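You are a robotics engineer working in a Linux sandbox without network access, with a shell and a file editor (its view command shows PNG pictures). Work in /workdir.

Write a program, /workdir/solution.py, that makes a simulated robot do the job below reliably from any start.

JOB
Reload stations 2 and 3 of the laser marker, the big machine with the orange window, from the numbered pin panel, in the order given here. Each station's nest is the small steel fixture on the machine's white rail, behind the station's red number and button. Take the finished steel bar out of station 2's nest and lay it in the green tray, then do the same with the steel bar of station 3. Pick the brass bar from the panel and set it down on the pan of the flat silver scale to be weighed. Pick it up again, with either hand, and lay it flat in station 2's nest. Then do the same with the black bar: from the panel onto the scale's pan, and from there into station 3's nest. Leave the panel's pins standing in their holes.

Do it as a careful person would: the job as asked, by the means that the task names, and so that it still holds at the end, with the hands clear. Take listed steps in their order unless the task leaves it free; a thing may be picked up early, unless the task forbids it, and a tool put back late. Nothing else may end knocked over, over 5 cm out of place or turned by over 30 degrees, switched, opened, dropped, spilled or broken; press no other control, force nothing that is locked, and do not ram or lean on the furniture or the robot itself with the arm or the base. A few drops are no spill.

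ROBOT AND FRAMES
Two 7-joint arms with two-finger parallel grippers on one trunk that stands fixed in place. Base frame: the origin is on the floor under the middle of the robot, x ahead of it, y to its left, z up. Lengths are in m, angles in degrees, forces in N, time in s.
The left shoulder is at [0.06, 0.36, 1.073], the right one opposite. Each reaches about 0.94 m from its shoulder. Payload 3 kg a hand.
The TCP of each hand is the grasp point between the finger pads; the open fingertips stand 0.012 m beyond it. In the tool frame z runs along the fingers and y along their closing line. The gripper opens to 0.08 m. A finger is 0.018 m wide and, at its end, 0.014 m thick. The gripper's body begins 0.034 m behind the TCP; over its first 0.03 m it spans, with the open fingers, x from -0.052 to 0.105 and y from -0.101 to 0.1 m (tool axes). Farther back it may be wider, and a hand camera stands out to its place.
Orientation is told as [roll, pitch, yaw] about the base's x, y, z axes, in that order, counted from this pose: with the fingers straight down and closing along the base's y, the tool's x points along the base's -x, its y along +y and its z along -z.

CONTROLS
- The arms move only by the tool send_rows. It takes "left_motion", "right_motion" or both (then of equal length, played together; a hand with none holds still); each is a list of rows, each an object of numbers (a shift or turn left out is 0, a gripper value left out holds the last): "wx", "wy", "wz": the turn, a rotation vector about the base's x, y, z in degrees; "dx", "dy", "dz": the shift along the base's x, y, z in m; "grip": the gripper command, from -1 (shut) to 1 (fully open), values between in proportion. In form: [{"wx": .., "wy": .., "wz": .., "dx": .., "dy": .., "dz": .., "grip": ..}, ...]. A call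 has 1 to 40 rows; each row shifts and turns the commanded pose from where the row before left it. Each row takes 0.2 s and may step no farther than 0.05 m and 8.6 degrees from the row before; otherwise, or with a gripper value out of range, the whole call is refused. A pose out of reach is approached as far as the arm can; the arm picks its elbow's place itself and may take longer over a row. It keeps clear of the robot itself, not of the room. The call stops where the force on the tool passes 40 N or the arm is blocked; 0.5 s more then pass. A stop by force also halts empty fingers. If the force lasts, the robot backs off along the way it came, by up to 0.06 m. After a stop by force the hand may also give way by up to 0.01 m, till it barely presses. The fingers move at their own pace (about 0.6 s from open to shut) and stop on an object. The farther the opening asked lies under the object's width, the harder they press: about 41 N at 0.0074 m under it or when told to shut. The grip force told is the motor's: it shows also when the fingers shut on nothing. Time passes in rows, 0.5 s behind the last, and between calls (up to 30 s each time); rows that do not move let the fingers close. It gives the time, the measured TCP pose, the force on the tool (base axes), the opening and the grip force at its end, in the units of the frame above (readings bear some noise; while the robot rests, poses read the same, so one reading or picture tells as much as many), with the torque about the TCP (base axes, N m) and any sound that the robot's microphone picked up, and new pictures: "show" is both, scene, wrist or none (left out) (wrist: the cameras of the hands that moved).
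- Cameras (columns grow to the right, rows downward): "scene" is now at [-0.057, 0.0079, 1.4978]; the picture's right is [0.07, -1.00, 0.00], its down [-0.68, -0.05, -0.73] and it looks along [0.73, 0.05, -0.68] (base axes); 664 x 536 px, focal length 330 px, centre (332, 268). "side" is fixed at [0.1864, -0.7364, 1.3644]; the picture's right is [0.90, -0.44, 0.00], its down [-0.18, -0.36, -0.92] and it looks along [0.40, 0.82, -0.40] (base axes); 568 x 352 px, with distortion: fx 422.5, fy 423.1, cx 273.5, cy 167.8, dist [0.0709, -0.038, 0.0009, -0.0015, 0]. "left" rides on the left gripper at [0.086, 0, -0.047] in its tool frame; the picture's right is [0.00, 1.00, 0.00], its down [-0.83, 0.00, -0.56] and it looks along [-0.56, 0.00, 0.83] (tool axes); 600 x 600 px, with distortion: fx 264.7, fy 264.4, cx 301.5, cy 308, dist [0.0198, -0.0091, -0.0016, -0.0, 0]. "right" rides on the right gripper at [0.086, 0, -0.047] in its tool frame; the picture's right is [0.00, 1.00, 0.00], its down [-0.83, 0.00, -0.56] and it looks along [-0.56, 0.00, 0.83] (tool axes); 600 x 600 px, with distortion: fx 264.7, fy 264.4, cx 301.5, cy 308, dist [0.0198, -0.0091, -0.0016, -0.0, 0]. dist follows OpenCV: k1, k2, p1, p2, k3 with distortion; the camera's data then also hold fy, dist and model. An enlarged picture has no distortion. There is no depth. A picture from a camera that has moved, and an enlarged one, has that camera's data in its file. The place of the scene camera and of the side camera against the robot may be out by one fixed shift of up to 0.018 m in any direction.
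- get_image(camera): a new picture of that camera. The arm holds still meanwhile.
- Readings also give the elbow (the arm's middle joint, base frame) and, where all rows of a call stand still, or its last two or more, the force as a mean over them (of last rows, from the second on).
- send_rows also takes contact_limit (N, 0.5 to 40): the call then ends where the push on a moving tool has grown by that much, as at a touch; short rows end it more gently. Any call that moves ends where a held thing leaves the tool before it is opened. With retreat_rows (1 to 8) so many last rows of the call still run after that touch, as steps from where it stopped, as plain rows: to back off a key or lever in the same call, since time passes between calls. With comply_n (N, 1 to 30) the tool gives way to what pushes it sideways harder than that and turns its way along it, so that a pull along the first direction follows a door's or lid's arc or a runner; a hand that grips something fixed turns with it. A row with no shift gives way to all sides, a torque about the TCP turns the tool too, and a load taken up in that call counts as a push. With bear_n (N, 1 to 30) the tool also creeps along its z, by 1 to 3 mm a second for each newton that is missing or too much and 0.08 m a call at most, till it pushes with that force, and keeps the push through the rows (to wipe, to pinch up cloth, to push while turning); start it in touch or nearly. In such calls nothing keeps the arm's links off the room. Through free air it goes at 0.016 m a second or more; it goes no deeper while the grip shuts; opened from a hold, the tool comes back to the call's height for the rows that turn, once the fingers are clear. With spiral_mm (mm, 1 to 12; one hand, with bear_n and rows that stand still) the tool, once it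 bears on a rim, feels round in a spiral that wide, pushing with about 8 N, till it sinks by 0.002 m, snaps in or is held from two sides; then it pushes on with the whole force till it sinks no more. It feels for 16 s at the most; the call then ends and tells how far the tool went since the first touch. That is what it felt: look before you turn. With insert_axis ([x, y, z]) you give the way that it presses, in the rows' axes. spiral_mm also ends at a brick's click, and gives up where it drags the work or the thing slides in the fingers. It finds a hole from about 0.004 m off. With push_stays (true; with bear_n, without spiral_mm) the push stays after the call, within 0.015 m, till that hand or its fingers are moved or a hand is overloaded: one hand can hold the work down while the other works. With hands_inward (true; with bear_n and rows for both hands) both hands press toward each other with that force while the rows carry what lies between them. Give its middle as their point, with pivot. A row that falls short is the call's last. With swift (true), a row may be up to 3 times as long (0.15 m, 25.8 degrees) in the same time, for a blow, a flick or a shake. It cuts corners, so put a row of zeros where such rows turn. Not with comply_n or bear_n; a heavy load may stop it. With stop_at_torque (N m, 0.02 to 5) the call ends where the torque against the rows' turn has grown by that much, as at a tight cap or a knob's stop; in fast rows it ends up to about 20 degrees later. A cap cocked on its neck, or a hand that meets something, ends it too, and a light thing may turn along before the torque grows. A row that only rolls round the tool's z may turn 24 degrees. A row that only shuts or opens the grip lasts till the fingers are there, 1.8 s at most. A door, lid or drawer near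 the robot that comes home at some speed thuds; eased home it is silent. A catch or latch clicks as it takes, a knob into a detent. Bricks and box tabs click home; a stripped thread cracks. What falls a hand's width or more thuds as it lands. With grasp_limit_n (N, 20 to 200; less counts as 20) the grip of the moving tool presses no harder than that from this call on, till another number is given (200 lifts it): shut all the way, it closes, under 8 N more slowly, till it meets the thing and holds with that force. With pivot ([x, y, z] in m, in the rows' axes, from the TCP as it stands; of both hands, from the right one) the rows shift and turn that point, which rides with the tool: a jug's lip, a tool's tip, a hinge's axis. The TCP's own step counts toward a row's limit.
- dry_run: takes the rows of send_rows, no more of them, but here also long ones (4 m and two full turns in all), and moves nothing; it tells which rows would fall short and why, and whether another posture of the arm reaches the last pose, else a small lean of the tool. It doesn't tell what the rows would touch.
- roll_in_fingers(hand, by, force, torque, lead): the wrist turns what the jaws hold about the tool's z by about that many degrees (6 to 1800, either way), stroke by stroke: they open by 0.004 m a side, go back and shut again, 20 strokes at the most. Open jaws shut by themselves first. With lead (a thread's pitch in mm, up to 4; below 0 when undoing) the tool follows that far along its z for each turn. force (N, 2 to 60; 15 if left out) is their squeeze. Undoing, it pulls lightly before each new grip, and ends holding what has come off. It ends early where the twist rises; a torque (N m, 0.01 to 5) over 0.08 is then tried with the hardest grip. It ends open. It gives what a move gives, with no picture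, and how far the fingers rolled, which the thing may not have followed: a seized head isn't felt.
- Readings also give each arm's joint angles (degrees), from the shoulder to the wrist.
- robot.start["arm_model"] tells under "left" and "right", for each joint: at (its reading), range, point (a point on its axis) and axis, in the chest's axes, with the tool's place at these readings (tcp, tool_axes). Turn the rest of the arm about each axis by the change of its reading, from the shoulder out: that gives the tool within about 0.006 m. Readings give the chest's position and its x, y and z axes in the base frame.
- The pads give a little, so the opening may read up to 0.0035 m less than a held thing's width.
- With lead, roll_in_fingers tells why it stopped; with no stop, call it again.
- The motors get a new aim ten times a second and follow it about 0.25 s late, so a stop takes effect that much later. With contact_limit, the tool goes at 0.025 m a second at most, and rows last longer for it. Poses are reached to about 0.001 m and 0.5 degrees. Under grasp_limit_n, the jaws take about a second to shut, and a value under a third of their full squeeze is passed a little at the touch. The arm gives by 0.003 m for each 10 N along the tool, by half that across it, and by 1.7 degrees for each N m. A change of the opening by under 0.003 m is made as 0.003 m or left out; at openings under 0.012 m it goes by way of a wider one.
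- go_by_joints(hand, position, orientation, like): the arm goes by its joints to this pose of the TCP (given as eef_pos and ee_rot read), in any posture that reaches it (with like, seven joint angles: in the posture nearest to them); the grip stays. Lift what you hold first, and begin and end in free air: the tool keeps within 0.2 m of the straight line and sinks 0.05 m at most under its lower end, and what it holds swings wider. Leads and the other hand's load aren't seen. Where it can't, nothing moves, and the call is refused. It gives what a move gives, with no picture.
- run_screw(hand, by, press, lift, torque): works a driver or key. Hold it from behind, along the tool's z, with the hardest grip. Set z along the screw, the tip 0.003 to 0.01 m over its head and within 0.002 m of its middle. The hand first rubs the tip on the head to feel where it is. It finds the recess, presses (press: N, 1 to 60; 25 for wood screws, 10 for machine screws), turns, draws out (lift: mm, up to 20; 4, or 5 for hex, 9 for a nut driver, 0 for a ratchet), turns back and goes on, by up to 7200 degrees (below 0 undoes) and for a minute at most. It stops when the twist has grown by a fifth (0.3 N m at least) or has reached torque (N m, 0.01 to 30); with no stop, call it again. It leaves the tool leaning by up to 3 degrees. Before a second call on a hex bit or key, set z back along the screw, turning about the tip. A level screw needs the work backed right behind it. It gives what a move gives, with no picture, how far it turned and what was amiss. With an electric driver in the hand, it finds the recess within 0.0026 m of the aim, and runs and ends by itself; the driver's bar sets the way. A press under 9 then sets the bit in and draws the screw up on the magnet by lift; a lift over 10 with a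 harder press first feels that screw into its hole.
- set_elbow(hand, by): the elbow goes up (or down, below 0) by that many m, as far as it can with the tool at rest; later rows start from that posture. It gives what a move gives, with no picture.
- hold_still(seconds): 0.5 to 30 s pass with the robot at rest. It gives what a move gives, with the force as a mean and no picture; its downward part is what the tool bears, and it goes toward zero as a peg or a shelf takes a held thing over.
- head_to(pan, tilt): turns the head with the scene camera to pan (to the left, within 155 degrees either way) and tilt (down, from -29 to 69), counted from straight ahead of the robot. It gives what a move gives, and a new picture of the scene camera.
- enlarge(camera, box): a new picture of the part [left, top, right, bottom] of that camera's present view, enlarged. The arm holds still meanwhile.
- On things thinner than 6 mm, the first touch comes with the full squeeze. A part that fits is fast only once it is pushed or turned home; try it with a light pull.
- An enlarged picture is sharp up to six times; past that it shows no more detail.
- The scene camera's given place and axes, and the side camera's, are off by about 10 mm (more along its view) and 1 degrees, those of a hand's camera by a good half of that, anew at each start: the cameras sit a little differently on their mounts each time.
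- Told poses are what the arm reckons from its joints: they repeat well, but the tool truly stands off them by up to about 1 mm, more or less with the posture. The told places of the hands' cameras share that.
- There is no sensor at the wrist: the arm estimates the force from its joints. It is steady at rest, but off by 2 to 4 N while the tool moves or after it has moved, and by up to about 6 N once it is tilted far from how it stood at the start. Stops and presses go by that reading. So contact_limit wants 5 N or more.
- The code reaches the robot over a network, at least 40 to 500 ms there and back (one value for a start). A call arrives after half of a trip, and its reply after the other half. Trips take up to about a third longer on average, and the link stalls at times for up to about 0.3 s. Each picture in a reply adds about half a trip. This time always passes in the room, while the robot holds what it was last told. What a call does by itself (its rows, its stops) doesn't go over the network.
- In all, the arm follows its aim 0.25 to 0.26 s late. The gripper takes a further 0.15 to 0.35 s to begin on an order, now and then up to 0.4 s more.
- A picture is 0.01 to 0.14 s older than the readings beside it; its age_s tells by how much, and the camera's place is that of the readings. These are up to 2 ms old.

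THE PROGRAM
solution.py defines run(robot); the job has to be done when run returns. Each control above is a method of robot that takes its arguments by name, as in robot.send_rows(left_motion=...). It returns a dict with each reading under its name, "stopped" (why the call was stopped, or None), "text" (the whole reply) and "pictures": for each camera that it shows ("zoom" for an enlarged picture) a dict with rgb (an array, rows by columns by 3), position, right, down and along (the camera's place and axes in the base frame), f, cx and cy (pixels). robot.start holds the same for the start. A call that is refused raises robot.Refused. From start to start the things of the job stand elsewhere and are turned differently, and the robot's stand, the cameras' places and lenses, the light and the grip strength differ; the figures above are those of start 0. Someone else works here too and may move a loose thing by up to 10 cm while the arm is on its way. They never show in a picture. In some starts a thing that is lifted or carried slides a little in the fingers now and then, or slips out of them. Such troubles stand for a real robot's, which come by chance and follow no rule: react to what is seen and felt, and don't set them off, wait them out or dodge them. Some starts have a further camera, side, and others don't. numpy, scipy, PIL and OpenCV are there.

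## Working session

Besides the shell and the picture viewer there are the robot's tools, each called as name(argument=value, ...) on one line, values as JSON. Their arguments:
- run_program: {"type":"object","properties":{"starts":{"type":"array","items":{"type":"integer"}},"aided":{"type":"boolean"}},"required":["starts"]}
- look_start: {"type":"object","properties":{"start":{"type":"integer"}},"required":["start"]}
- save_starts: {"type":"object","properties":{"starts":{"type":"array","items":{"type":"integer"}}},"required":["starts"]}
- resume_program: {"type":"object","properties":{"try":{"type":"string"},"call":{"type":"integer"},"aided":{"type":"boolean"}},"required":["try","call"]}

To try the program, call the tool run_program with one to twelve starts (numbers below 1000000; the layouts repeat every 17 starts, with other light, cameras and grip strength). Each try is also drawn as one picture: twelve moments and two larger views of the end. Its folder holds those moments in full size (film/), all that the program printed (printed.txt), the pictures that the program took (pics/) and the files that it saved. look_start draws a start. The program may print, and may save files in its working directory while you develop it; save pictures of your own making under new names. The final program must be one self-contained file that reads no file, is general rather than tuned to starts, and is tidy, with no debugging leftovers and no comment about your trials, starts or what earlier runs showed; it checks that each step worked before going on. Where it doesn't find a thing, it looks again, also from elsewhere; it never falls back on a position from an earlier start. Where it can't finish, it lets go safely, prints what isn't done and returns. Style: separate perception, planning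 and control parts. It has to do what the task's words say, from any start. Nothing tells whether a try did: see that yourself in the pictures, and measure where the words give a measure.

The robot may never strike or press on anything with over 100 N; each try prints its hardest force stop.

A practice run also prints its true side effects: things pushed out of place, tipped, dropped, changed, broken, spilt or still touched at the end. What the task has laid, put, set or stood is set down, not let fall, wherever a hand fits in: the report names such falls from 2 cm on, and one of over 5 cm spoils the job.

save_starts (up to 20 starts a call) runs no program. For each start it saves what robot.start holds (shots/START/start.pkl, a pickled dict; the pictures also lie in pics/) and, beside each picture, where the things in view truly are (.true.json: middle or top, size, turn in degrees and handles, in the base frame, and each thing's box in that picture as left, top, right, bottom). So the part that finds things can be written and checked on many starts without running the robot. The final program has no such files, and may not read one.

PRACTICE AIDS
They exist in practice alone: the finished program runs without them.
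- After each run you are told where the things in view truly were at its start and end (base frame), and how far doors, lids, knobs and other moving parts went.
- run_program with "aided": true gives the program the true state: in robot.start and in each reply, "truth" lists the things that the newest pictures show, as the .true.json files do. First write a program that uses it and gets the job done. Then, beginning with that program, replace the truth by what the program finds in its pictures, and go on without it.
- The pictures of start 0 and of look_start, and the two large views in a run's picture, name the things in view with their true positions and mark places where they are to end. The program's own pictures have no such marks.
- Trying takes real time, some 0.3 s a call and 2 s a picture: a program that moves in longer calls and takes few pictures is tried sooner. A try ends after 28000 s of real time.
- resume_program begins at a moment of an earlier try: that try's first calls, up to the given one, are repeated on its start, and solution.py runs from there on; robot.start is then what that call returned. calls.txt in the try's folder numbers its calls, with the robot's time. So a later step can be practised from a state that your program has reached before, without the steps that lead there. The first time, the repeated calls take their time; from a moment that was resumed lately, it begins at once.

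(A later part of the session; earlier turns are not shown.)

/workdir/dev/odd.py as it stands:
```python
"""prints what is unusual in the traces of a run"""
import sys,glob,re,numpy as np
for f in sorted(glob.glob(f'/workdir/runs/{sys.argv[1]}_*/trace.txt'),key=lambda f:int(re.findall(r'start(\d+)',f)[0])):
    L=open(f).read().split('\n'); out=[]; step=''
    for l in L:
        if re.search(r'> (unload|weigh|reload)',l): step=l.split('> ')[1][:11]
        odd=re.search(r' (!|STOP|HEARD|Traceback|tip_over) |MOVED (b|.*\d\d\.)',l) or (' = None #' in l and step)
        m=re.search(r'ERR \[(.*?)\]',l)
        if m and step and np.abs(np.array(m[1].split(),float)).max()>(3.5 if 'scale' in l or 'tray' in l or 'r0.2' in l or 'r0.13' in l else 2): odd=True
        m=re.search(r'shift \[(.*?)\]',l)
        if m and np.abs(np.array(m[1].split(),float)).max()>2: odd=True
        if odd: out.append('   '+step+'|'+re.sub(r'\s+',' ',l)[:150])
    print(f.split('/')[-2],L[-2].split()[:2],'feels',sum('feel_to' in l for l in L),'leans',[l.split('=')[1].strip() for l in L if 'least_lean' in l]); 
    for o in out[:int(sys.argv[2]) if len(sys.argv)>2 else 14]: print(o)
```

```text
truly, at the start (base frame, m): steel bar middle [0.858, -0.231, 0.921], turned 135.0 degrees; done tray top [0.455, -0.069, 0.879], turned 135.0 degrees; steel bar middle [0.681, -0.408, 0.921], turned 135.0 degrees; brass bar middle [0.722, 0.318, 0.965], turned 135.0 degrees; parts scale pan top [0.636, 0.002, 0.894], turned -134.0 degrees; station two nest top [0.858, -0.231, 0.918], turned 135.0 degrees; black aluminium bar middle [0.672, 0.368, 0.965], turned 135.0 degrees; station three nest top [0.681, -0.408, 0.918], turned 135.0 degrees; station three button flap middle [0.613, -0.353, 0.893],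 turned to -0.0 degrees (shut 0.0, open 115.0); station three start button middle [0.618, -0.358, 0.891], slid to -0.0 (shut 0.0, open 0.004); marked-parts tray middle [0.455, -0.069, 0.881], turned 135.0 degrees; locating pin middle [0.661, 0.342, 0.963], turned 135.0 degrees; locating pin middle [0.646, 0.357, 0.963], turned 135.0 degrees; locating pin middle [0.696, 0.307, 0.963], turned 135.0 degrees; locating pin middle [0.711, 0.292, 0.963], turned 135.0 degrees; parts scale tare button middle [0.522, 0.035, 0.896], slid to -0.0 (shut 0.0, open 0.002)
truly, at the end (base frame, m): steel bar middle [0.429, -0.044, 0.882], turned 135.0 degrees; done tray top [0.455, -0.069, 0.879], turned 135.0 degrees; steel bar middle [0.481, -0.093, 0.882], turned 135.0 degrees; brass bar middle [0.857, -0.23, 0.921], turned 135.0 degrees; parts scale pan top [0.636, 0.002, 0.894], turned -134.0 degrees; station two nest top [0.858, -0.231, 0.918], turned 135.0 degrees; black aluminium bar middle [0.682, -0.408, 0.921], turned 135.0 degrees; station three nest top [0.681, -0.408, 0.918], turned 135.0 degrees; station three button flap middle [0.613, -0.353, 0.893], turned to -0.0 degrees (shut 0.0, open 115.0); station three start button middle [0.618, -0.358, 0.891], slid to -0.0 (shut 0.0, open 0.004); locating pin middle [0.646, 0.357, 0.963], turned 135.0 degrees; locating pin middle [0.661, 0.342, 0.963], turned 135.0 degrees; locating pin middle [0.683, 0.394, 0.963], turned 135.0 degrees; locating pin middle [0.698, 0.379, 0.963], turned 135.0 degrees; station three upper jaw middle [0.732, -0.459, 0.931], slid to -0.0 (shut 0.0, open 0.004); station four button flap middle [0.436, -0.529, 0.893], turned to -0.0 degrees (shut 0.0, open 115.0)
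truly, parts that move: station three button flap turns from 0 (shut) to 115 (open) degrees: -0 at the start, -0 to -0 on the way, -0 at the end; station three start button slides from 0 (shut) to 4 (open) mm: -0 at the start, -0 to -0 on the way, -0 at the end; parts scale tare button slides from 0 (shut) to 2 (open) mm: -0 at the start, -0 to -0 on the way, -0 at the end; station three upper jaw slides from 0 (shut) to 4 (open) mm: -0 at the start, -0 to -0 on the way, -0 at the end; station four button flap turns from 0 (shut) to 115 (open) degrees: -0 at the start, -0 to -0 on the way, -0 at the end; station two upper jaw slides from 0 (shut) to 4 (open) mm: -0 at the start, -0 to -0 on the way, -0 at the end; station two lower jaw slides from 0 (shut) to 4 (open) mm: -0 at the start, -0 to -0 on the way, -0 at the end; station two start button slides from 0 (shut) to 4 (open) mm: -0 at the start, -0 to -0 on the way, -0 at the end

start 50: the program ran to its end; ended at 343 s after 227 calls; force stops 0; side effects: none; picture: runs/022_start50/film.png
truly, at the start (base frame, m): steel bar middle [0.823, -0.196, 0.921], turned 135.0 degrees; done tray top [0.422, -0.03, 0.879], turned 135.0 degrees; steel bar middle [0.646, -0.372, 0.921], turned 135.0 degrees; brass bar middle [0.687, 0.353, 0.965], turned 135.0 degrees; parts scale pan top [0.601, 0.038, 0.894], turned -135.0 degrees; station two nest top [0.823, -0.196, 0.918], turned 135.0 degrees; black aluminium bar middle [0.636, 0.404, 0.965], turned 135.0 degrees; station three nest top [0.646, -0.372, 0.918], turned 135.0 degrees; locating pin middle [0.625, 0.378, 0.963], turned 135.0 degrees; locating pin middle [0.61, 0.393, 0.963], turned 135.0 degrees; locating pin middle [0.661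, 0.342, 0.963], turned 135.0 degrees; locating pin middle [0.676, 0.327, 0.963], turned 135.0 degrees; station three button flap middle [0.577, -0.317, 0.893], turned to -0.0 degrees (shut 0.0, open 115.0); locating pin middle [0.662, 0.415, 0.963], turned 135.0 degrees; locating pin middle [0.647, 0.43, 0.963], turned 135.0 degrees; locating pin middle [0.711, 0.292, 0.963], turned 135.0 degrees
truly, at the end (base frame, m): steel bar middle [0.399, -0.006, 0.882], turned 135.0 degrees; done tray top [0.422, -0.03, 0.879], turned 135.0 degrees; steel bar middle [0.447, -0.055, 0.882], turned 135.0 degrees; brass bar middle [0.823, -0.196, 0.921], turned 135.0 degrees; parts scale pan top [0.601, 0.038, 0.894], turned -135.0 degrees; station two nest top [0.823, -0.196, 0.918], turned 135.0 degrees; black aluminium bar middle [0.647, -0.372, 0.921], turned 135.0 degrees; station three nest top [0.646, -0.372, 0.918], turned 135.0 degrees; station three button flap middle [0.577, -0.317, 0.893], turned to -0.0 degrees (shut 0.0, open 115.0); station three start button middle [0.583, -0.322, 0.891], slid to -0.0 (shut 0.0, open 0.004); locating pin middle [0.61, 0.393, 0.963], turned 135.0 degrees; locating pin middle [0.625, 0.378, 0.963], turned 135.0 degrees; locating pin middle [0.647, 0.43, 0.963], turned 135.0 degrees; locating pin middle [0.662, 0.415, 0.963], turned 135.0 degrees; station three upper jaw middle [0.697, -0.423, 0.931], slid to -0.0 (shut 0.0, open 0.004); locating pin middle [0.661, 0.342, 0.963], turned 135.0 degrees
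truly, parts that move: station three button flap turns from 0 (shut) to 115 (open) degrees: -0 at the start, -0 to -0 on the way, -0 at the end; station three upper jaw slides from 0 (shut) to 4 (open) mm: -0 at the start, -0 to -0 on the way, -0 at the end; station three start button slides from 0 (shut) to 4 (open) mm: -0 at the start, -0 to -0 on the way, -0 at the end; station two upper jaw slides from 0 (shut) to 4 (open) mm: -0 at the start, -0 to -0 on the way, -0 at the end; station two lower jaw slides from 0 (shut) to 4 (open) mm: -0 at the start, -0 to -0 on the way, -0 at the end; station two start button slides from 0 (shut) to 4 (open) mm: -0 at the start, -0 to -0 on the way, -0 at the end; station two button flap turns from 0 (shut) to 115 (open) degrees: -0 at the start, -0 to -0 on the way, -0 at the end; station two swivel head turns from 0 (shut) to 180 (open) degrees: 0 at the start, 0 to 0 on the way, 0 at the end
```

```bash
cd /workdir; ls; ls runs 2>/dev/null | tail -30; export OMP_NUM_THREADS=1 OPENBLAS_NUM_THREADS=1; python3 dev/odd.py 022 24 | head -120
```

```text
build.sh
dev
pics
runs
shots
solution.py
src
start0
summ.py
020_start12
020_start16
020_start2
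020_start4
020_start7
020_start9
021_start27
021_start28
021_start29
021_start30
021_start31
021_start32
021_start33
021_start34
021_start35
021_start36
021_start37
021_start38
022_start39
022_start40
022_start41
022_start42
022_start43
022_start44
022_start45
022_start46
022_start47
022_start48
022_start49
022_start50
022_start39 ['273.2', '230'] feels 12 leans ['0', '0', '0', '0']
   weigh brass| 123.0 109 - find_bars = (654.6 391.6 961.2 h44.9) s0.90 n226 #46 r0.02 l0.028 ERR [ 4.4 0.7 -3.8] -0.1 tilt 0 
022_start40 ['284.6', '226'] feels 13 leans ['8', '0', '0', '0']
   weigh black| 187.7 157 - find_bars = (636.9 398.2 969.7 h45.0) s0.78 n291 #45 r0.2 l0.051 ERR [-3.5 -4.7 4.7] -0.0 tilt 0 cpu6
   weigh black| 187.7 157 - find_bars = (634.6 398.6 967.7 h44.8) s0.66 n264 #45 E r0.2 l0.051 ERR [-4.8 -2.9 2.7] -0.2 tilt 0 cpu6
022_start41 ['265.7', '223'] feels 12 leans ['8', '0', '0', '0']
   unload 2 0.| 63.0 63 - find_bars = (317.6 101.0 879.6 h43.3) s0.92 n291 #30 r0.015 l0.002 ERR [ 5.4 0.2 -3.4] 0.3 tilt 1 
022_start42 ['267.7', '222'] feels 12 leans ['16', '0', '0', '0']
   weigh brass| 140.3 118 - find_bars = (632.1 73.7 897.0 h45.3) s0.89 n226 #38 r0.015 l0.002 ERR [-2.3 0.4 -0. ] -0.7 tilt 1 
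022_start43 ['338.6', '217'] feels 12 leans ['16', '0', '0', '0']
022_start44 ['307.1', '234'] feels 12 leans ['8', '0', '0', '0']
022_start45 ['212.6', '160'] feels 7 leans ['8', '0', '0']
   reload | 167.3 140 STOP stopped in row 9 (right hand): the held thing left the tool; the commanded pose 
   reload | 167.3 140 HEARD heard: thud
   reload | 167.3 140 ! put_in_nest Slipped('the bar slipped out of the fingers')
   reload | 168.7 141 HEARD heard: thud
   reload | 170.1 144 - find_bars = None #42 r0.2 l0.028 cpu4
   reload | 170.1 144 - find_bars = None #42 E r0.2 l0.028 cpu4
   reload | 179.5 147 - find_bars = None #43 r0.2 l0.028 cpu4
   reload | 179.5 147 - find_bars = None #43 E r0.2 l0.028 cpu4
   reload | 188.8 150 - find_bars = None #44 r0.2 l0.028 
   reload | 188.8 150 - find_bars = None #44 E r0.2 l0.028 
   reload | 196.0 153 - find_bars = None #45 r0.2 l0.028 
   reload | 196.0 153 - find_bars = (831.0 -195.5 918.7 h-38.8) s0.62 n264 #45 E r0.2 l0.028 ERR [ 173.6 -370.9 36.7] 6.2 tilt 0 
   reload | 205.8 157 - find_bars = None #46 E r0.02 l0.028 
   reload | 205.8 158 ! pick Trouble('the brass bar is not in sight')
   reload | 205.8 158 ! reload Trouble('the brass bar is not in sight')
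022_start46 ['268.5', '222'] feels 12 leans ['16', '0', '0', '0']
   reload | 173.7 148 - find_held_bar = (872.8 -144.5 941.9 h44.4) #46 p0.2 shift [ 1.8 0.8 -1.7] ERR [ 1.7 0.5 -2.1] 0.4 tilt 1 
   reload | 254.1 211 - find_held_bar = (694.7 -323.9 942.2 h45.2) #57 p-0.2 shift [-0.6 0.8 -3.5] ERR [-0.9 -0.4 -0.8] 0.2 tilt 0 
022_start47 ['268.3', '228'] feels 12 leans ['0', '0', '0', '0']
022_start48 ['357.1', '225'] feels 12 leans ['16', '0', '0', '0']
022_start49 ['262.8', '226'] feels 12 leans ['16', '0', '0', '0']
   weigh brass| 138.4 121 - find_bars = (631.0 0.5 898.4 h45.3) s0.81 n226 #42 r0.015 l0.002 ERR [-2.5 0.3 1.4] 0.3 tilt 1 
022_start50 ['342.6', '227'] feels 12 leans ['8', '0', '0', '0']
   unload 2 0.| 84.9 61 - find_bars = (403.6 -1.7 878.7 h44.7) s0.80 n226 #28 r0.015 l0.002 ERR [ 6.3 -0.2 -3.3] -0.3 tilt 0 
   reload | 292.1 191 MOVED black aluminium bar [ 9.9 52.3 1. ] 141.0
   reload | 294.0 192 MOVED black aluminium bar [ 3.5 20.5 0. ] 142.0
   reload | 294.0 193 - find_bars = None #53 r0.02 l0.028 
```

```bash
cd /workdir; cat src/h_job.py
```

```text
# ----------------------------------------------------------------------------
# The job
# ----------------------------------------------------------------------------

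ATTEMPTS = 8


class Job:
    """The steps of the job, each of which takes a bar somewhere and checks that it lies there."""

    def __init__(self, robot):
        self.robot = robot
        self.arms = {side: Arm(robot, side) for side in ("left", "right")}
        self.left, self.right = self.arms.values()
        self.scout = Scout()
        self.leans = {}     # with which the right hand reaches each station
        self.weighed = None

    def steps(self):
        return [
            ("find the stations, the panel, the tray and the scale", self.survey),
            ("lay the steel bar of station 2 in the tray", partial(self.unload, 2, 0.035)),
            ("lay the steel bar of station 3 in the tray", partial(self.unload, 3, -0.035)),
            ("weigh the brass bar", partial(self.weigh, "brass", 2)),
            ("lay the brass bar in station 2", self.reload),
            ("weigh the black bar", partial(self.weigh, "black", 3)),
            ("lay the black bar in station 3", self.reload),
        ]

    def survey(self):
        for arm in self.arms.values():
            arm.calibrate()
        self.scout.survey(self.arms)

    def unload(self, station, offset):
        arm, scout = self.right, self.scout
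        lean = self.leans[station] = scout.least_lean(arm, scout.nests[station])
        nest = scout.locate_nest(arm, over(scout.nests[station], LOOK_HEIGHT, scout.heading, lean), station, 0.018)
        bar = Bar("steel", station, nest, seated=True)
        scout.bars.append(bar)
        self.transfer(arm, bar, lean, partial(self.put_in_tray, offset=offset))

    def weigh(self, metal, station):
        self.right.rest()
        middle = self.scout.slots[3]
        bar = Bar(metal, station, middle)
        self.scout.bars.append(bar)
        self.transfer(self.left, bar, self.scout.least_lean(self.left, middle), self.put_on_scale)
        self.left.rest()
        self.robot.hold_still(seconds=2)
        self.weighed = bar

    def reload(self):
        self.transfer(self.right, self.weighed, self.leans[self.weighed.station], self.put_in_nest)

    def transfer(self, arm, bar, lean, put):
        """Picks a bar up and puts it down, and after a mishap starts again from where the bar is."""
        for attempt in range(1, ATTEMPTS + 1):
            try:
                if arm.load is None:
                    self.pick(arm, bar, lean)
                return put(arm, bar)
            except Mishap as mishap:
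                if isinstance(mishap, Slipped):
                    bar.pose = facing(mishap.pose, 0)
                if attempt == ATTEMPTS:
                    raise

    def finish(self):
        """Sets down on the pan what a hand still holds, and takes the hands out of the way."""
        for arm in sorted(self.arms.values(), key=lambda arm: arm.load is not None):
            try:
                if arm.load is not None:
                    self.set_down(arm, lying_on(self.scout.scale))
                arm.rest()
            except (Trouble, self.robot.Refused) as trouble:
                print(f"The {arm.side} hand is not back at rest: {trouble}.")

    # Picking up

    def pick(self, arm, bar, lean):
        """Finds a bar and takes it by the first grip that has not failed where it lies."""
        scout = self.scout
        if abs(arm.opening - FINGER_GAP) > 0.003:
            arm.rise_to(scout.safe_height(arm))
            arm.open_to(FINGER_GAP)
        if not bar.seated:
            scout.locate_bar(arm, bar, lean)
        if bar.seated:
            tool = over(scout.nests[bar.station], CARRY_HEIGHT, scout.heading, lean)
            bar.pose = scout.locate_nest(arm, tool, bar.station)
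            choices = [grip_at(bar.pose, FLAT, GRIPS[0], scout.heading, lean)]
            scout.look_closely(arm, bar, 0.002, 0)
        else:
            choices = list(scout.possible_grips(arm, bar, lean))
        if not choices:
            raise Trouble(f"the hand has no room to take the {bar.metal} bar")
        bar.seated, bar.grips_tried = False, bar.grips_tried + 1
        self.grasp(arm, bar, *choices[(bar.grips_tried - 1) % len(choices)])
        bar.grips_tried = 0

    def grasp(self, arm, bar, tool, width):
        """Feels down beside a bar, to what it lies on or into a nest's gap, and closes the fingers."""
        if width != FLAT.width:
            arm.travel(at_height(tool, self.scout.safe_height(arm)), self.scout.safe_height(arm))
            arm.open_to(width + FINGER_ROOM)
        half_height = bar.stance.half_height
        underside = height_of(bar.pose) - half_height
        arm.come_down(with_tips_at(tool, underside + 2 * half_height), (0.010, 0.003))
        touched = arm.feel_down_to(height_of(tool))
        if tip_height(arm.tool) > underside + 0.003 + bar.grips_tried * MM:     # a tilted bar may lie higher than it looks
            raise Mishap(f"the fingers don't get down beside the {bar.metal} bar")
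        arm.open_to(0)
        if abs(arm.opening - width) > 0.0035:
            arm.open_to(width + FINGER_ROOM)
            raise Mishap(f"the fingers have missed the {bar.metal} bar")
        held = at_height(bar.pose, tip_height(arm.tool) + half_height) if touched else bar.pose
        arm.load = inverse(arm.tool) @ held

    # Putting down

    def set_down(self, arm, spot):
        """Lowers the load over a spot until it or the fingertips touch, lets go and tells where it lies."""
        tool = holding_at(spot, arm.load, self.scout.heading)
        tool = with_tips_at(tool, max(tip_height(tool), height_of(spot) - HALF_HEIGHT))
        arm.travel(shifted(tool, 0.012 * UP), self.scout.safe_height(arm))
        if not arm.feel_down_to(height_of(tool) - 0.025):
            raise Mishap("there is nothing under the bar to set it on")
        held = facing(arm.tool @ arm.load, 0)
        lying = at_height(held, min(height_of(held), tip_height(arm.tool) + HALF_HEIGHT))
        arm.rise_to(height_of(arm.tool) + MM)  # so that the opening fingers don't drag the surface along
        arm.let_go()
        return lying

    @staticmethod
    def tip_over(arm, bar):
        """Lays a bar that stands on its edge between the fingers flat, by a brisk push that rises along its side."""
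        way = arm.aim[:3, 1]
        arm.open_to(0.036)
        arm.move(shifted(arm.aim, 0.036 * way + 0.020 * UP), step=0.045)
        bar.pose, bar.stance = shifted(bar.pose, (ON_EDGE.half_height + HALF_HEIGHT) * way), FLAT

    def put_on(self, arm, bar, surface, locate, size, offset):
        """Lays a bar on a loose thing, which locate finds, and checks that it lies inside this size."""
        height = self.scout.safe_height(arm)
        tool = at_height(holding_at(lying_on(surface, offset), arm.load, self.scout.heading), height)
        bar.pose = self.set_down(arm, lying_on(locate(arm, tool), offset))
        if bar.stance is ON_EDGE and arm.opening < FINGER_GAP:
            self.tip_over(arm, bar)
        arm.rise_to(height_of(bar.pose) + CARRY_HEIGHT)
        flat = bar.stance is FLAT and self.scout.look_closely(arm, bar, 0.015, 0.002)
        if not (flat and lies_within(bar.pose, locate(arm, at_height(arm.aim, height)), **size)):
            raise Mishap(f"the {bar.metal} bar doesn't lie where it should")

    def put_in_tray(self, arm, bar, offset):
        self.put_on(arm, bar, self.scout.tray, self.scout.locate_tray, TRAY_FLOOR, (0, offset))

    def put_on_scale(self, arm, bar, offset=0.0):
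        self.put_on(arm, bar, self.scout.scale, self.scout.locate_scale, PAN, (offset, 0))

    def put_in_nest(self, arm, bar):
        """Seats a bar in its nest. One that is held amiss goes back on the pan, for a better grip."""
        scout = self.scout
        if not (fits_a_nest(arm.load, bar.stance) and any(self.lower_into_nest(arm, bar, aim) for aim in NEST_AIMS)):
            self.put_on_scale(arm, bar, -0.02)
            raise Mishap(f"the {bar.metal} bar doesn't go into the nest of station {bar.station}")
        arm.let_go()
        bar.pose = nest = scout.locate_nest(arm, at_height(arm.aim, scout.safe_height(arm)), bar.station)
        if not (scout.look_closely(arm, bar, 0.002, 0) and lies_within(bar.pose, nest, **SEAT)):
            raise Mishap(f"the {bar.metal} bar is not seated in the nest of station {bar.station}")

    def lower_into_nest(self, arm, bar, aim):
        """Whether the held bar goes down onto the seat at this place in its nest's frame."""
        scout = self.scout
        ahead = shifted(scout.nests[bar.station], turn(z=scout.heading) @ (0.02, 0, 0))
        tool = at_height(holding_at(ahead, arm.load, scout.heading), height_of(ahead) + HOVER_HEIGHT)
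        nest = scout.locate_nest(arm, tool, bar.station)
        scout.look_at_load(arm, bar)
        tool = holding_at(nest @ make_pose(aim), arm.load, scout.heading)
        arm.come_down(tool, (0.022, 0.014, 0.008))
        return arm.feel_down_to(height_of(tool) - 0.006) and height_of(arm.tool) < height_of(tool) + 0.002


def run(robot):
    job = Job(robot)
    steps = job.steps()
    for done, (_, step) in enumerate(steps):
        try:
            step()
        except (Trouble, robot.Refused) as trouble:
            print(f"Stopped: {trouble}. Not done: {'; '.join(name for name, _ in steps[done:])}.")
            break
    job.finish()
```

```bash
cd /workdir; sed -n '/^reload/,$p' runs/022_start45/trace.txt | head -5; grep -n "" runs/022_start45/trace.txt | sed -n '1,400p' | grep -E "reload" | head -70 | cut -c1-260; cat runs/022_start45/printed.txt; ls runs/022_start45
```

```text
45: 146.9 120  > reload 
68: 205.8 158  ! reload Trouble('the brass bar is not in sight')
Stopped: the brass bar is not in sight. Not done: lay the brass bar in station 2; weigh the black bar; lay the black bar in station 3.
calls.txt
film
film.png
finds.pkl
pics
printed.txt
solution.py
trace.txt
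views.pkl
```

```bash
cd /workdir; cat src/f_control.py src/g_scout.py
```

```text
# ----------------------------------------------------------------------------
# Control
# ----------------------------------------------------------------------------

TOUCH_FORCE = 6     # N, at which a hand that feels its way stops
GUARD_FORCE = 12    # N, at which a hand stops that expects to meet nothing


class Trouble(Exception):
    """A step can't be done."""


class Mishap(Trouble):
    """A step went wrong, and may be tried again."""


class Slipped(Mishap):
    """The bar has left the fingers at this pose."""

    def __init__(self, pose):
        super().__init__("the bar slipped out of the fingers")
        self.pose = pose


def rows_for(start, end, step=0.035):
    shift = place_of(end) - place_of(start)
    twist = Rotation.from_matrix(end[:3, :3] @ start[:3, :3].T).as_rotvec(degrees=True)
    count = max(1, int(np.ceil(max(np.linalg.norm(shift) / step, np.linalg.norm(twist) / 8))))
    return count * [dict(zip(("dx", "dy", "dz", "wx", "wy", "wz"), (np.r_[shift, twist] / count).tolist()))]


class Arm:
    """One arm with its gripper and its camera."""

    def __init__(self, robot, side):
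        self.robot, self.side = robot, side
        self.read(robot.start)
        self.aim = self.tool    # the commanded pose, from which rows are counted
        self.mount = None       # the camera's pose in the tool frame
        self.cast = None        # the camera's gain for each colour
        self.load = None        # the held bar's pose in the tool frame

    def read(self, reply):
        self.tool = make_pose(reply[f"{self.side}_eef_pos"], turn(*reply[f"{self.side}_ee_rot"]) @ FINGERS_DOWN)
        self.opening = reply[f"{self.side}_opening"]

    def send(self, rows, **limits):
        """Plays the rows and tells whether they were stopped by a force."""
        stopped = None
        while rows and not stopped:
            reply = self.robot.send_rows(**{f"{self.side}_motion": rows[:40]}, **limits)
            self.read(reply)
            rows, stopped = rows[40:], reply["stopped"]
        if stopped:
            self.aim = self.tool
        if self.load is not None and (self.opening < 0.003 or "left the tool" in (stopped or "")):
            load, self.load = self.load, None
            raise Slipped(self.tool @ load)
        return bool(stopped)

    def move(self, pose, step=0.035, exact=False, **limits):
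        """Goes straight to a pose. An exact move also makes up for the present lag of the arm."""
        for from_tool in (exact, True):
            rows = rows_for(self.tool if from_tool else self.aim, pose, step)
            self.aim = pose
            if self.send(rows, **limits):
                raise Mishap("the hand met something")
            if distance(place_of(self.tool), place_of(pose)) < 0.004 and angle_between(self.tool, pose) < 3:
                return
        self.aim = self.tool
        raise Mishap("the hand can't reach its aim")

    def rise_to(self, height):
        if height_of(self.aim) < height - 0.5 * MM:
            self.move(at_height(self.aim, height), step=0.02)

    def travel(self, pose, height):
        """Goes to a pose by a way that runs level, no lower than this height, and gently down from there."""
        self.rise_to(height)
        level = at_height(pose, max(height, height_of(pose)))
        if distance(place_of(level), place_of(self.aim)) > 0.5 * MM or angle_between(level, self.aim) > 0.2:
            self.move(level)
        if height_of(pose) < height:
            self.move(pose, step=0.005, contact_limit=GUARD_FORCE)

    def come_down(self, pose, heights):
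        """Goes down over a pose in stages, each of which mends the miss of the one before."""
        for height in heights:
            self.move(shifted(pose, height * UP), step=0.005, exact=True, contact_limit=GUARD_FORCE)

    def feel_to(self, pose):
        """Goes slowly toward a pose, and tells whether it met something on the way."""
        start, self.aim = self.aim, pose
        return self.send(rows_for(start, pose, MM), contact_limit=TOUCH_FORCE)

    def feel_down_to(self, height):
        return self.feel_to(at_height(self.aim, height))

    def open_to(self, opening):
        self.load = None
        self.send([{"grip": min(2 * opening / FULL_OPENING - 1, 1)}])

    def let_go(self):
        self.open_to(self.opening + FINGER_ROOM)

    def can_reach(self, pose):
        reply = self.robot.dry_run(**{f"{self.side}_motion": rows_for(self.aim, pose)})
        return "fall short" not in reply["text"]

    def picture(self, box):
        return self.robot.enlarge(camera=self.side, box=[int(edge) for edge in box])["pictures"]["zoom"]

    def look(self, point=None, span=0.0):
        """The hand camera's whole view, or its part that spans this much around a point."""
        camera = self.robot.start["pictures"][self.side]
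        size = np.array(np.shape(camera["rgb"])[1::-1])
        box = [0, 0, *size]
        if point is not None:
            whole = View(camera, self.tool @ self.mount)
            half = np.clip(span / whole.pixel_size(point), size.min() / 6, size.min()) // 2
            centre = np.clip(whole.project(point), half, size - half).astype(int)
            box = [*(centre - half), *(centre + half)]
        return hand_view(self.picture(box), self.tool, self.opening, self.mount, self.cast)

    def calibrate(self):
        """Finds the camera's true place on the hand and its colour cast from the look of the fingers."""
        for swing in (30, -60, 30):
            shots = []
            for opening, box in ((FULL_OPENING, (70, 140, 530, 600)), (FINGER_GAP, (150, 300, 450, 600))):
                self.open_to(opening)
                shots.append((self.picture(box), self.opening))
            self.mount = find_camera_mount(shots, inverse(self.tool) @ camera_pose(shots[-1][0]))
            if self.mount is not None:
                self.cast = find_colour_cast(*shots[-1], self.mount)
                return
            self.move(make_pose(place_of(self.aim), turn(z=swing) @ self.aim[:3, :3]))
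        raise Trouble(f"the {self.side} camera doesn't show the fingers")

    def rest(self):
        self.travel(hand_pose(REST[self.side], 0), REST[self.side][2] - 0.04)


# ----------------------------------------------------------------------------
# Looking around with the hand cameras
# ----------------------------------------------------------------------------

SCALE_ROAM = 0.13   # how far from its last known place the scale is looked for
BAR_ROAM = 0.20     # the same for a bar


@dataclass(eq=False)
class Bar:
    """A bar, the station that it comes from or goes to, and how it was last seen."""
    metal: str
    station: int
    pose: np.ndarray
    stance: Stance = FLAT
    seated: bool = False    # in its station's nest
    grips_tried: int = 0    # where it lies now


class Scout:
    """Takes the cameras to where they see a thing, and keeps what they have found."""

    def __init__(self):
        self.nests, self.slots, self.bars = {}, {}, []
        self.tray = self.scale = None

    @property
    def heading(self):
        """The hands work along the rail, pointing away from the robot."""
        return nearest_heading(self.nests[2], 0)

    def safe_height(self, arm):
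        """The left hand works between the panel and the scale, the right one on the machine's side."""
        return height_of(self.slots[1] if arm.side == "left" else self.nests[2]) + CARRY_HEIGHT

    def least_lean(self, arm, pose):
        """The least lean with which a hand can work at a pose."""
        beyond = shifted(pose, turn(z=self.heading) @ (0.03, -0.01, 0))
        return next((lean for lean in LEANS if arm.can_reach(over(beyond, LOOK_HEIGHT, self.heading, lean))),
                    LEANS[-1])

    def has_room(self, tool, width):
        """Whether a hand that closes on this width stays off the controls, the pins and the panel."""
        obstacles = ([(nest, *control) for nest in self.nests.values() for control in NEST_CONTROLS]
                     + [(slot, *pin) for slot in self.slots.values() for pin in SLOT_PINS]
                     + [(self.scale, TARE_BUTTON, TARE_RADIUS)])
        obstacles = [(transform(pose, np.multiply(place, MM)), radius * MM) for pose, place, radius in obstacles]
        return fingers_miss(tool, width, obstacles) and self.clears_panel(tool)

    def possible_grips(self, arm, bar, least_lean):
        """The grips on a bar that a hand has the room and the reach for, each with as little lean as it can."""
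        for grip in GRIPS:
            for lean in LEANS[LEANS.index(least_lean):]:
                tool, width = grip_at(bar.pose, bar.stance, grip, self.heading, lean)
                if self.has_room(tool, width) and arm.can_reach(tool):
                    yield tool, width
                    break

    def clears_panel(self, tool):
        return not in_block(transform(tool, HAND_UNDERSIDE), self.slots[3], PANEL_CORNERS, 6 * MM)

    def is_in_the_open(self, pose):
        """Whether a pose lies outside the machine, the rail and the panel, where a hand may get at it."""
        blocks = [(self.nests[2], MACHINE_CORNERS), (self.nests[2], RAIL_CORNERS), (self.slots[3], PANEL_CORNERS)]
        return not any(in_block(place_of(pose), *block, -5 * MM) for block in blocks)

    def hover_over(self, pose, lean):
        """The hand over a pose for a close look, and higher than the nests or the panel beside it."""
        tool = over(pose, HOVER_HEIGHT, self.heading, lean)
        beside = self.nests[2] if self.clears_panel(tool) else self.slots[3]
        return at_height(tool, max(height_of(tool), height_of(beside) + 0.025))

    def survey(self, arms):
        """Finds the rail and the panel by their numbers, and the tray and the scale."""
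        discs = []
        for side, position, heading in SURVEY:
            arm = arms[side]
            arm.move(hand_pose(position, heading, -15))
            view = arm.look()
            discs += self.read_discs(arm, view)
            arm.rest()
            self.nests, stations_read = find_row(discs, RAIL)
            self.slots, _ = find_row(discs, PANEL)
            if discs:
                level = np.median([disc.place(RAIL)[2] for disc in discs]) - 0.03
                if self.tray is None:
                    self.tray = find_tray(view, level, 0.08)
                if self.scale is None:
                    self.scale = find_scale(view, make_pose(view.on_level(view.centre, level)), 0.3, 0.08)
            if not self.missing() and {2, 3} <= stations_read:
                return
        if self.missing():
            raise Trouble(f"{self.missing()[0]} is not in sight")

    def missing(self):
        things = {"the rail": self.nests or None, "the panel": self.slots or None,
                  "the tray": self.tray, "the scale": self.scale}
        return [name for name, thing in things.items() if thing is None]

    @staticmethod
    def read_discs(arm, view):
        discs = []
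        for spot in find_red_spots(view):
            point = place_of(view.pose) + 0.3 * view.ray(spot)
            close = arm.look(point)
            discs.append(read_disc(close, close.project(point)))
        return [disc for disc in discs if disc]

    def seek(self, arm, tool, find, name):
        """Looks from this pose of the hand, and then from others, until find gives something."""
        for outlook in outlooks(tool):
            if arm.can_reach(outlook):
                arm.travel(outlook, self.safe_height(arm))
                found = find()
                if found is not None:
                    return found
        raise Trouble(f"{name} is not in sight")

    def locate_nest(self, arm, tool, station, radius=0.003):
        guess = self.nests[station]
        self.nests[station] = self.seek(
            arm, tool, lambda: find_nest(arm.look(place_of(guess), 0.085 + 2 * radius), guess, radius),
            f"the nest of station {station}")
        return self.nests[station]

    def locate_tray(self, arm, tool):
        tray = self.seek(arm, tool, lambda: find_tray(arm.look(), height_of(self.tray), 0.012), "the tray")
        self.tray = facing(tray, heading_of(self.tray))
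        return self.tray

    def locate_scale(self, arm, tool):
        self.scale = self.seek(arm, tool, lambda: find_scale(arm.look(), self.scale, SCALE_ROAM, 0.015, 40), "the scale")
        return self.scale

    def is_seated(self, bar):
        offset = inverse(self.nests[bar.station]) @ bar.pose
        return bar.stance is FLAT and np.linalg.norm(place_of(offset)) < 5 * MM and abs(nearest_heading(offset, 0)) < 6

    def sight_bar(self, arm, view, bar, ruled_out):
        """What seems to be a bar in a wide view, at its own level or else wherever it can have fallen, or None."""
        taken = [(place_of(other.pose), 0.012) for other in self.bars + ruled_out if other is not bar]
        taken += [(place_of(nest), 0.04) for station, nest in self.nests.items() if station != bar.station]

        def possible(pose):
            pixel = view.project(place_of(pose))
            return self.is_in_the_open(pose) and all(
                distance(view.on_level(pixel, place[2]), place) > room for place, room in taken)

        lowest, highest = height_of(self.tray) - 0.006, self.safe_height(arm) - CARRY_HEIGHT + 0.008
        searches = [(FLAT, height_of(bar.pose), 0)] if height_of(bar.pose) < highest else []
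        searches += [(stance, (lowest + highest) / 2, (highest - lowest) / 2) for stance in (FLAT, ON_EDGE)]
        best, seen = 0, None
        for stance, level, leeway in searches:
            guess = make_pose(place_of(at_height(bar.pose, level)), turn(z=self.heading))
            fits = find_bars(view, bar.metal, stance, guess, BAR_ROAM, leeway, possible=possible)
            if fits and fits[0].support > best:
                best, seen = fits[0].support, Bar(bar.metal, bar.station, fits[0].pose, stance)
            if best > 0.8:
                break
        return seen

    def locate_bar(self, arm, bar, lean):
        """Finds a bar from above, and brings the hand down to a close look that confirms it."""
        ruled_out = []

        def find():
            view = arm.look()
            seen = self.sight_bar(arm, view, bar, ruled_out)
            if seen is None:
                return None
            hover = self.hover_over(seen.pose, lean)
            if arm.can_reach(hover):
                with suppress(Mishap):
                    arm.travel(hover, self.safe_height(arm))
                if self.look_closely(arm, seen, 0.02, 0.028, [view]) and self.is_in_the_open(seen.pose):
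                    return seen
            ruled_out.append(seen)
            return None

        tool = hand_pose(place_of(bar.pose) + LOOK_HEIGHT * UP, self.heading, lean)
        seen = self.seek(arm, at_height(tool, max(height_of(tool), self.safe_height(arm))), find, f"the {bar.metal} bar")
        if distance(place_of(seen.pose), place_of(bar.pose)) > 0.005:
            bar.grips_tried = 0
        bar.pose, bar.stance, bar.seated = seen.pose, seen.stance, self.is_seated(seen)

    @staticmethod
    def look_closely(arm, bar, radius, leeway, earlier_views=()):
        """Whether a bar is seen near its pose, which is then brought up to date. Earlier views settle its height."""
        view = arm.look(place_of(bar.pose), 0.08 + 2 * radius)
        fits = find_bars(view, bar.metal, bar.stance, bar.pose, radius, leeway, swing=9)
        if fits:
            earlier = [(other, bar.stance.outline) for other in earlier_views]
            bar.pose = max(fits, key=lambda fit: fit.support + sum(
                rate_outline([pair], fit.pose).support / 2 for pair in earlier)).pose
        return bool(fits)

    @staticmethod
    def look_at_load(arm, bar):
        """Brings the held bar's pose up to date, since it may have slid between the pads."""
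        expected = arm.tool @ arm.load
        arm.load = inverse(arm.tool) @ find_held_bar(arm.look(place_of(expected), 0.07), bar.metal, expected)
```

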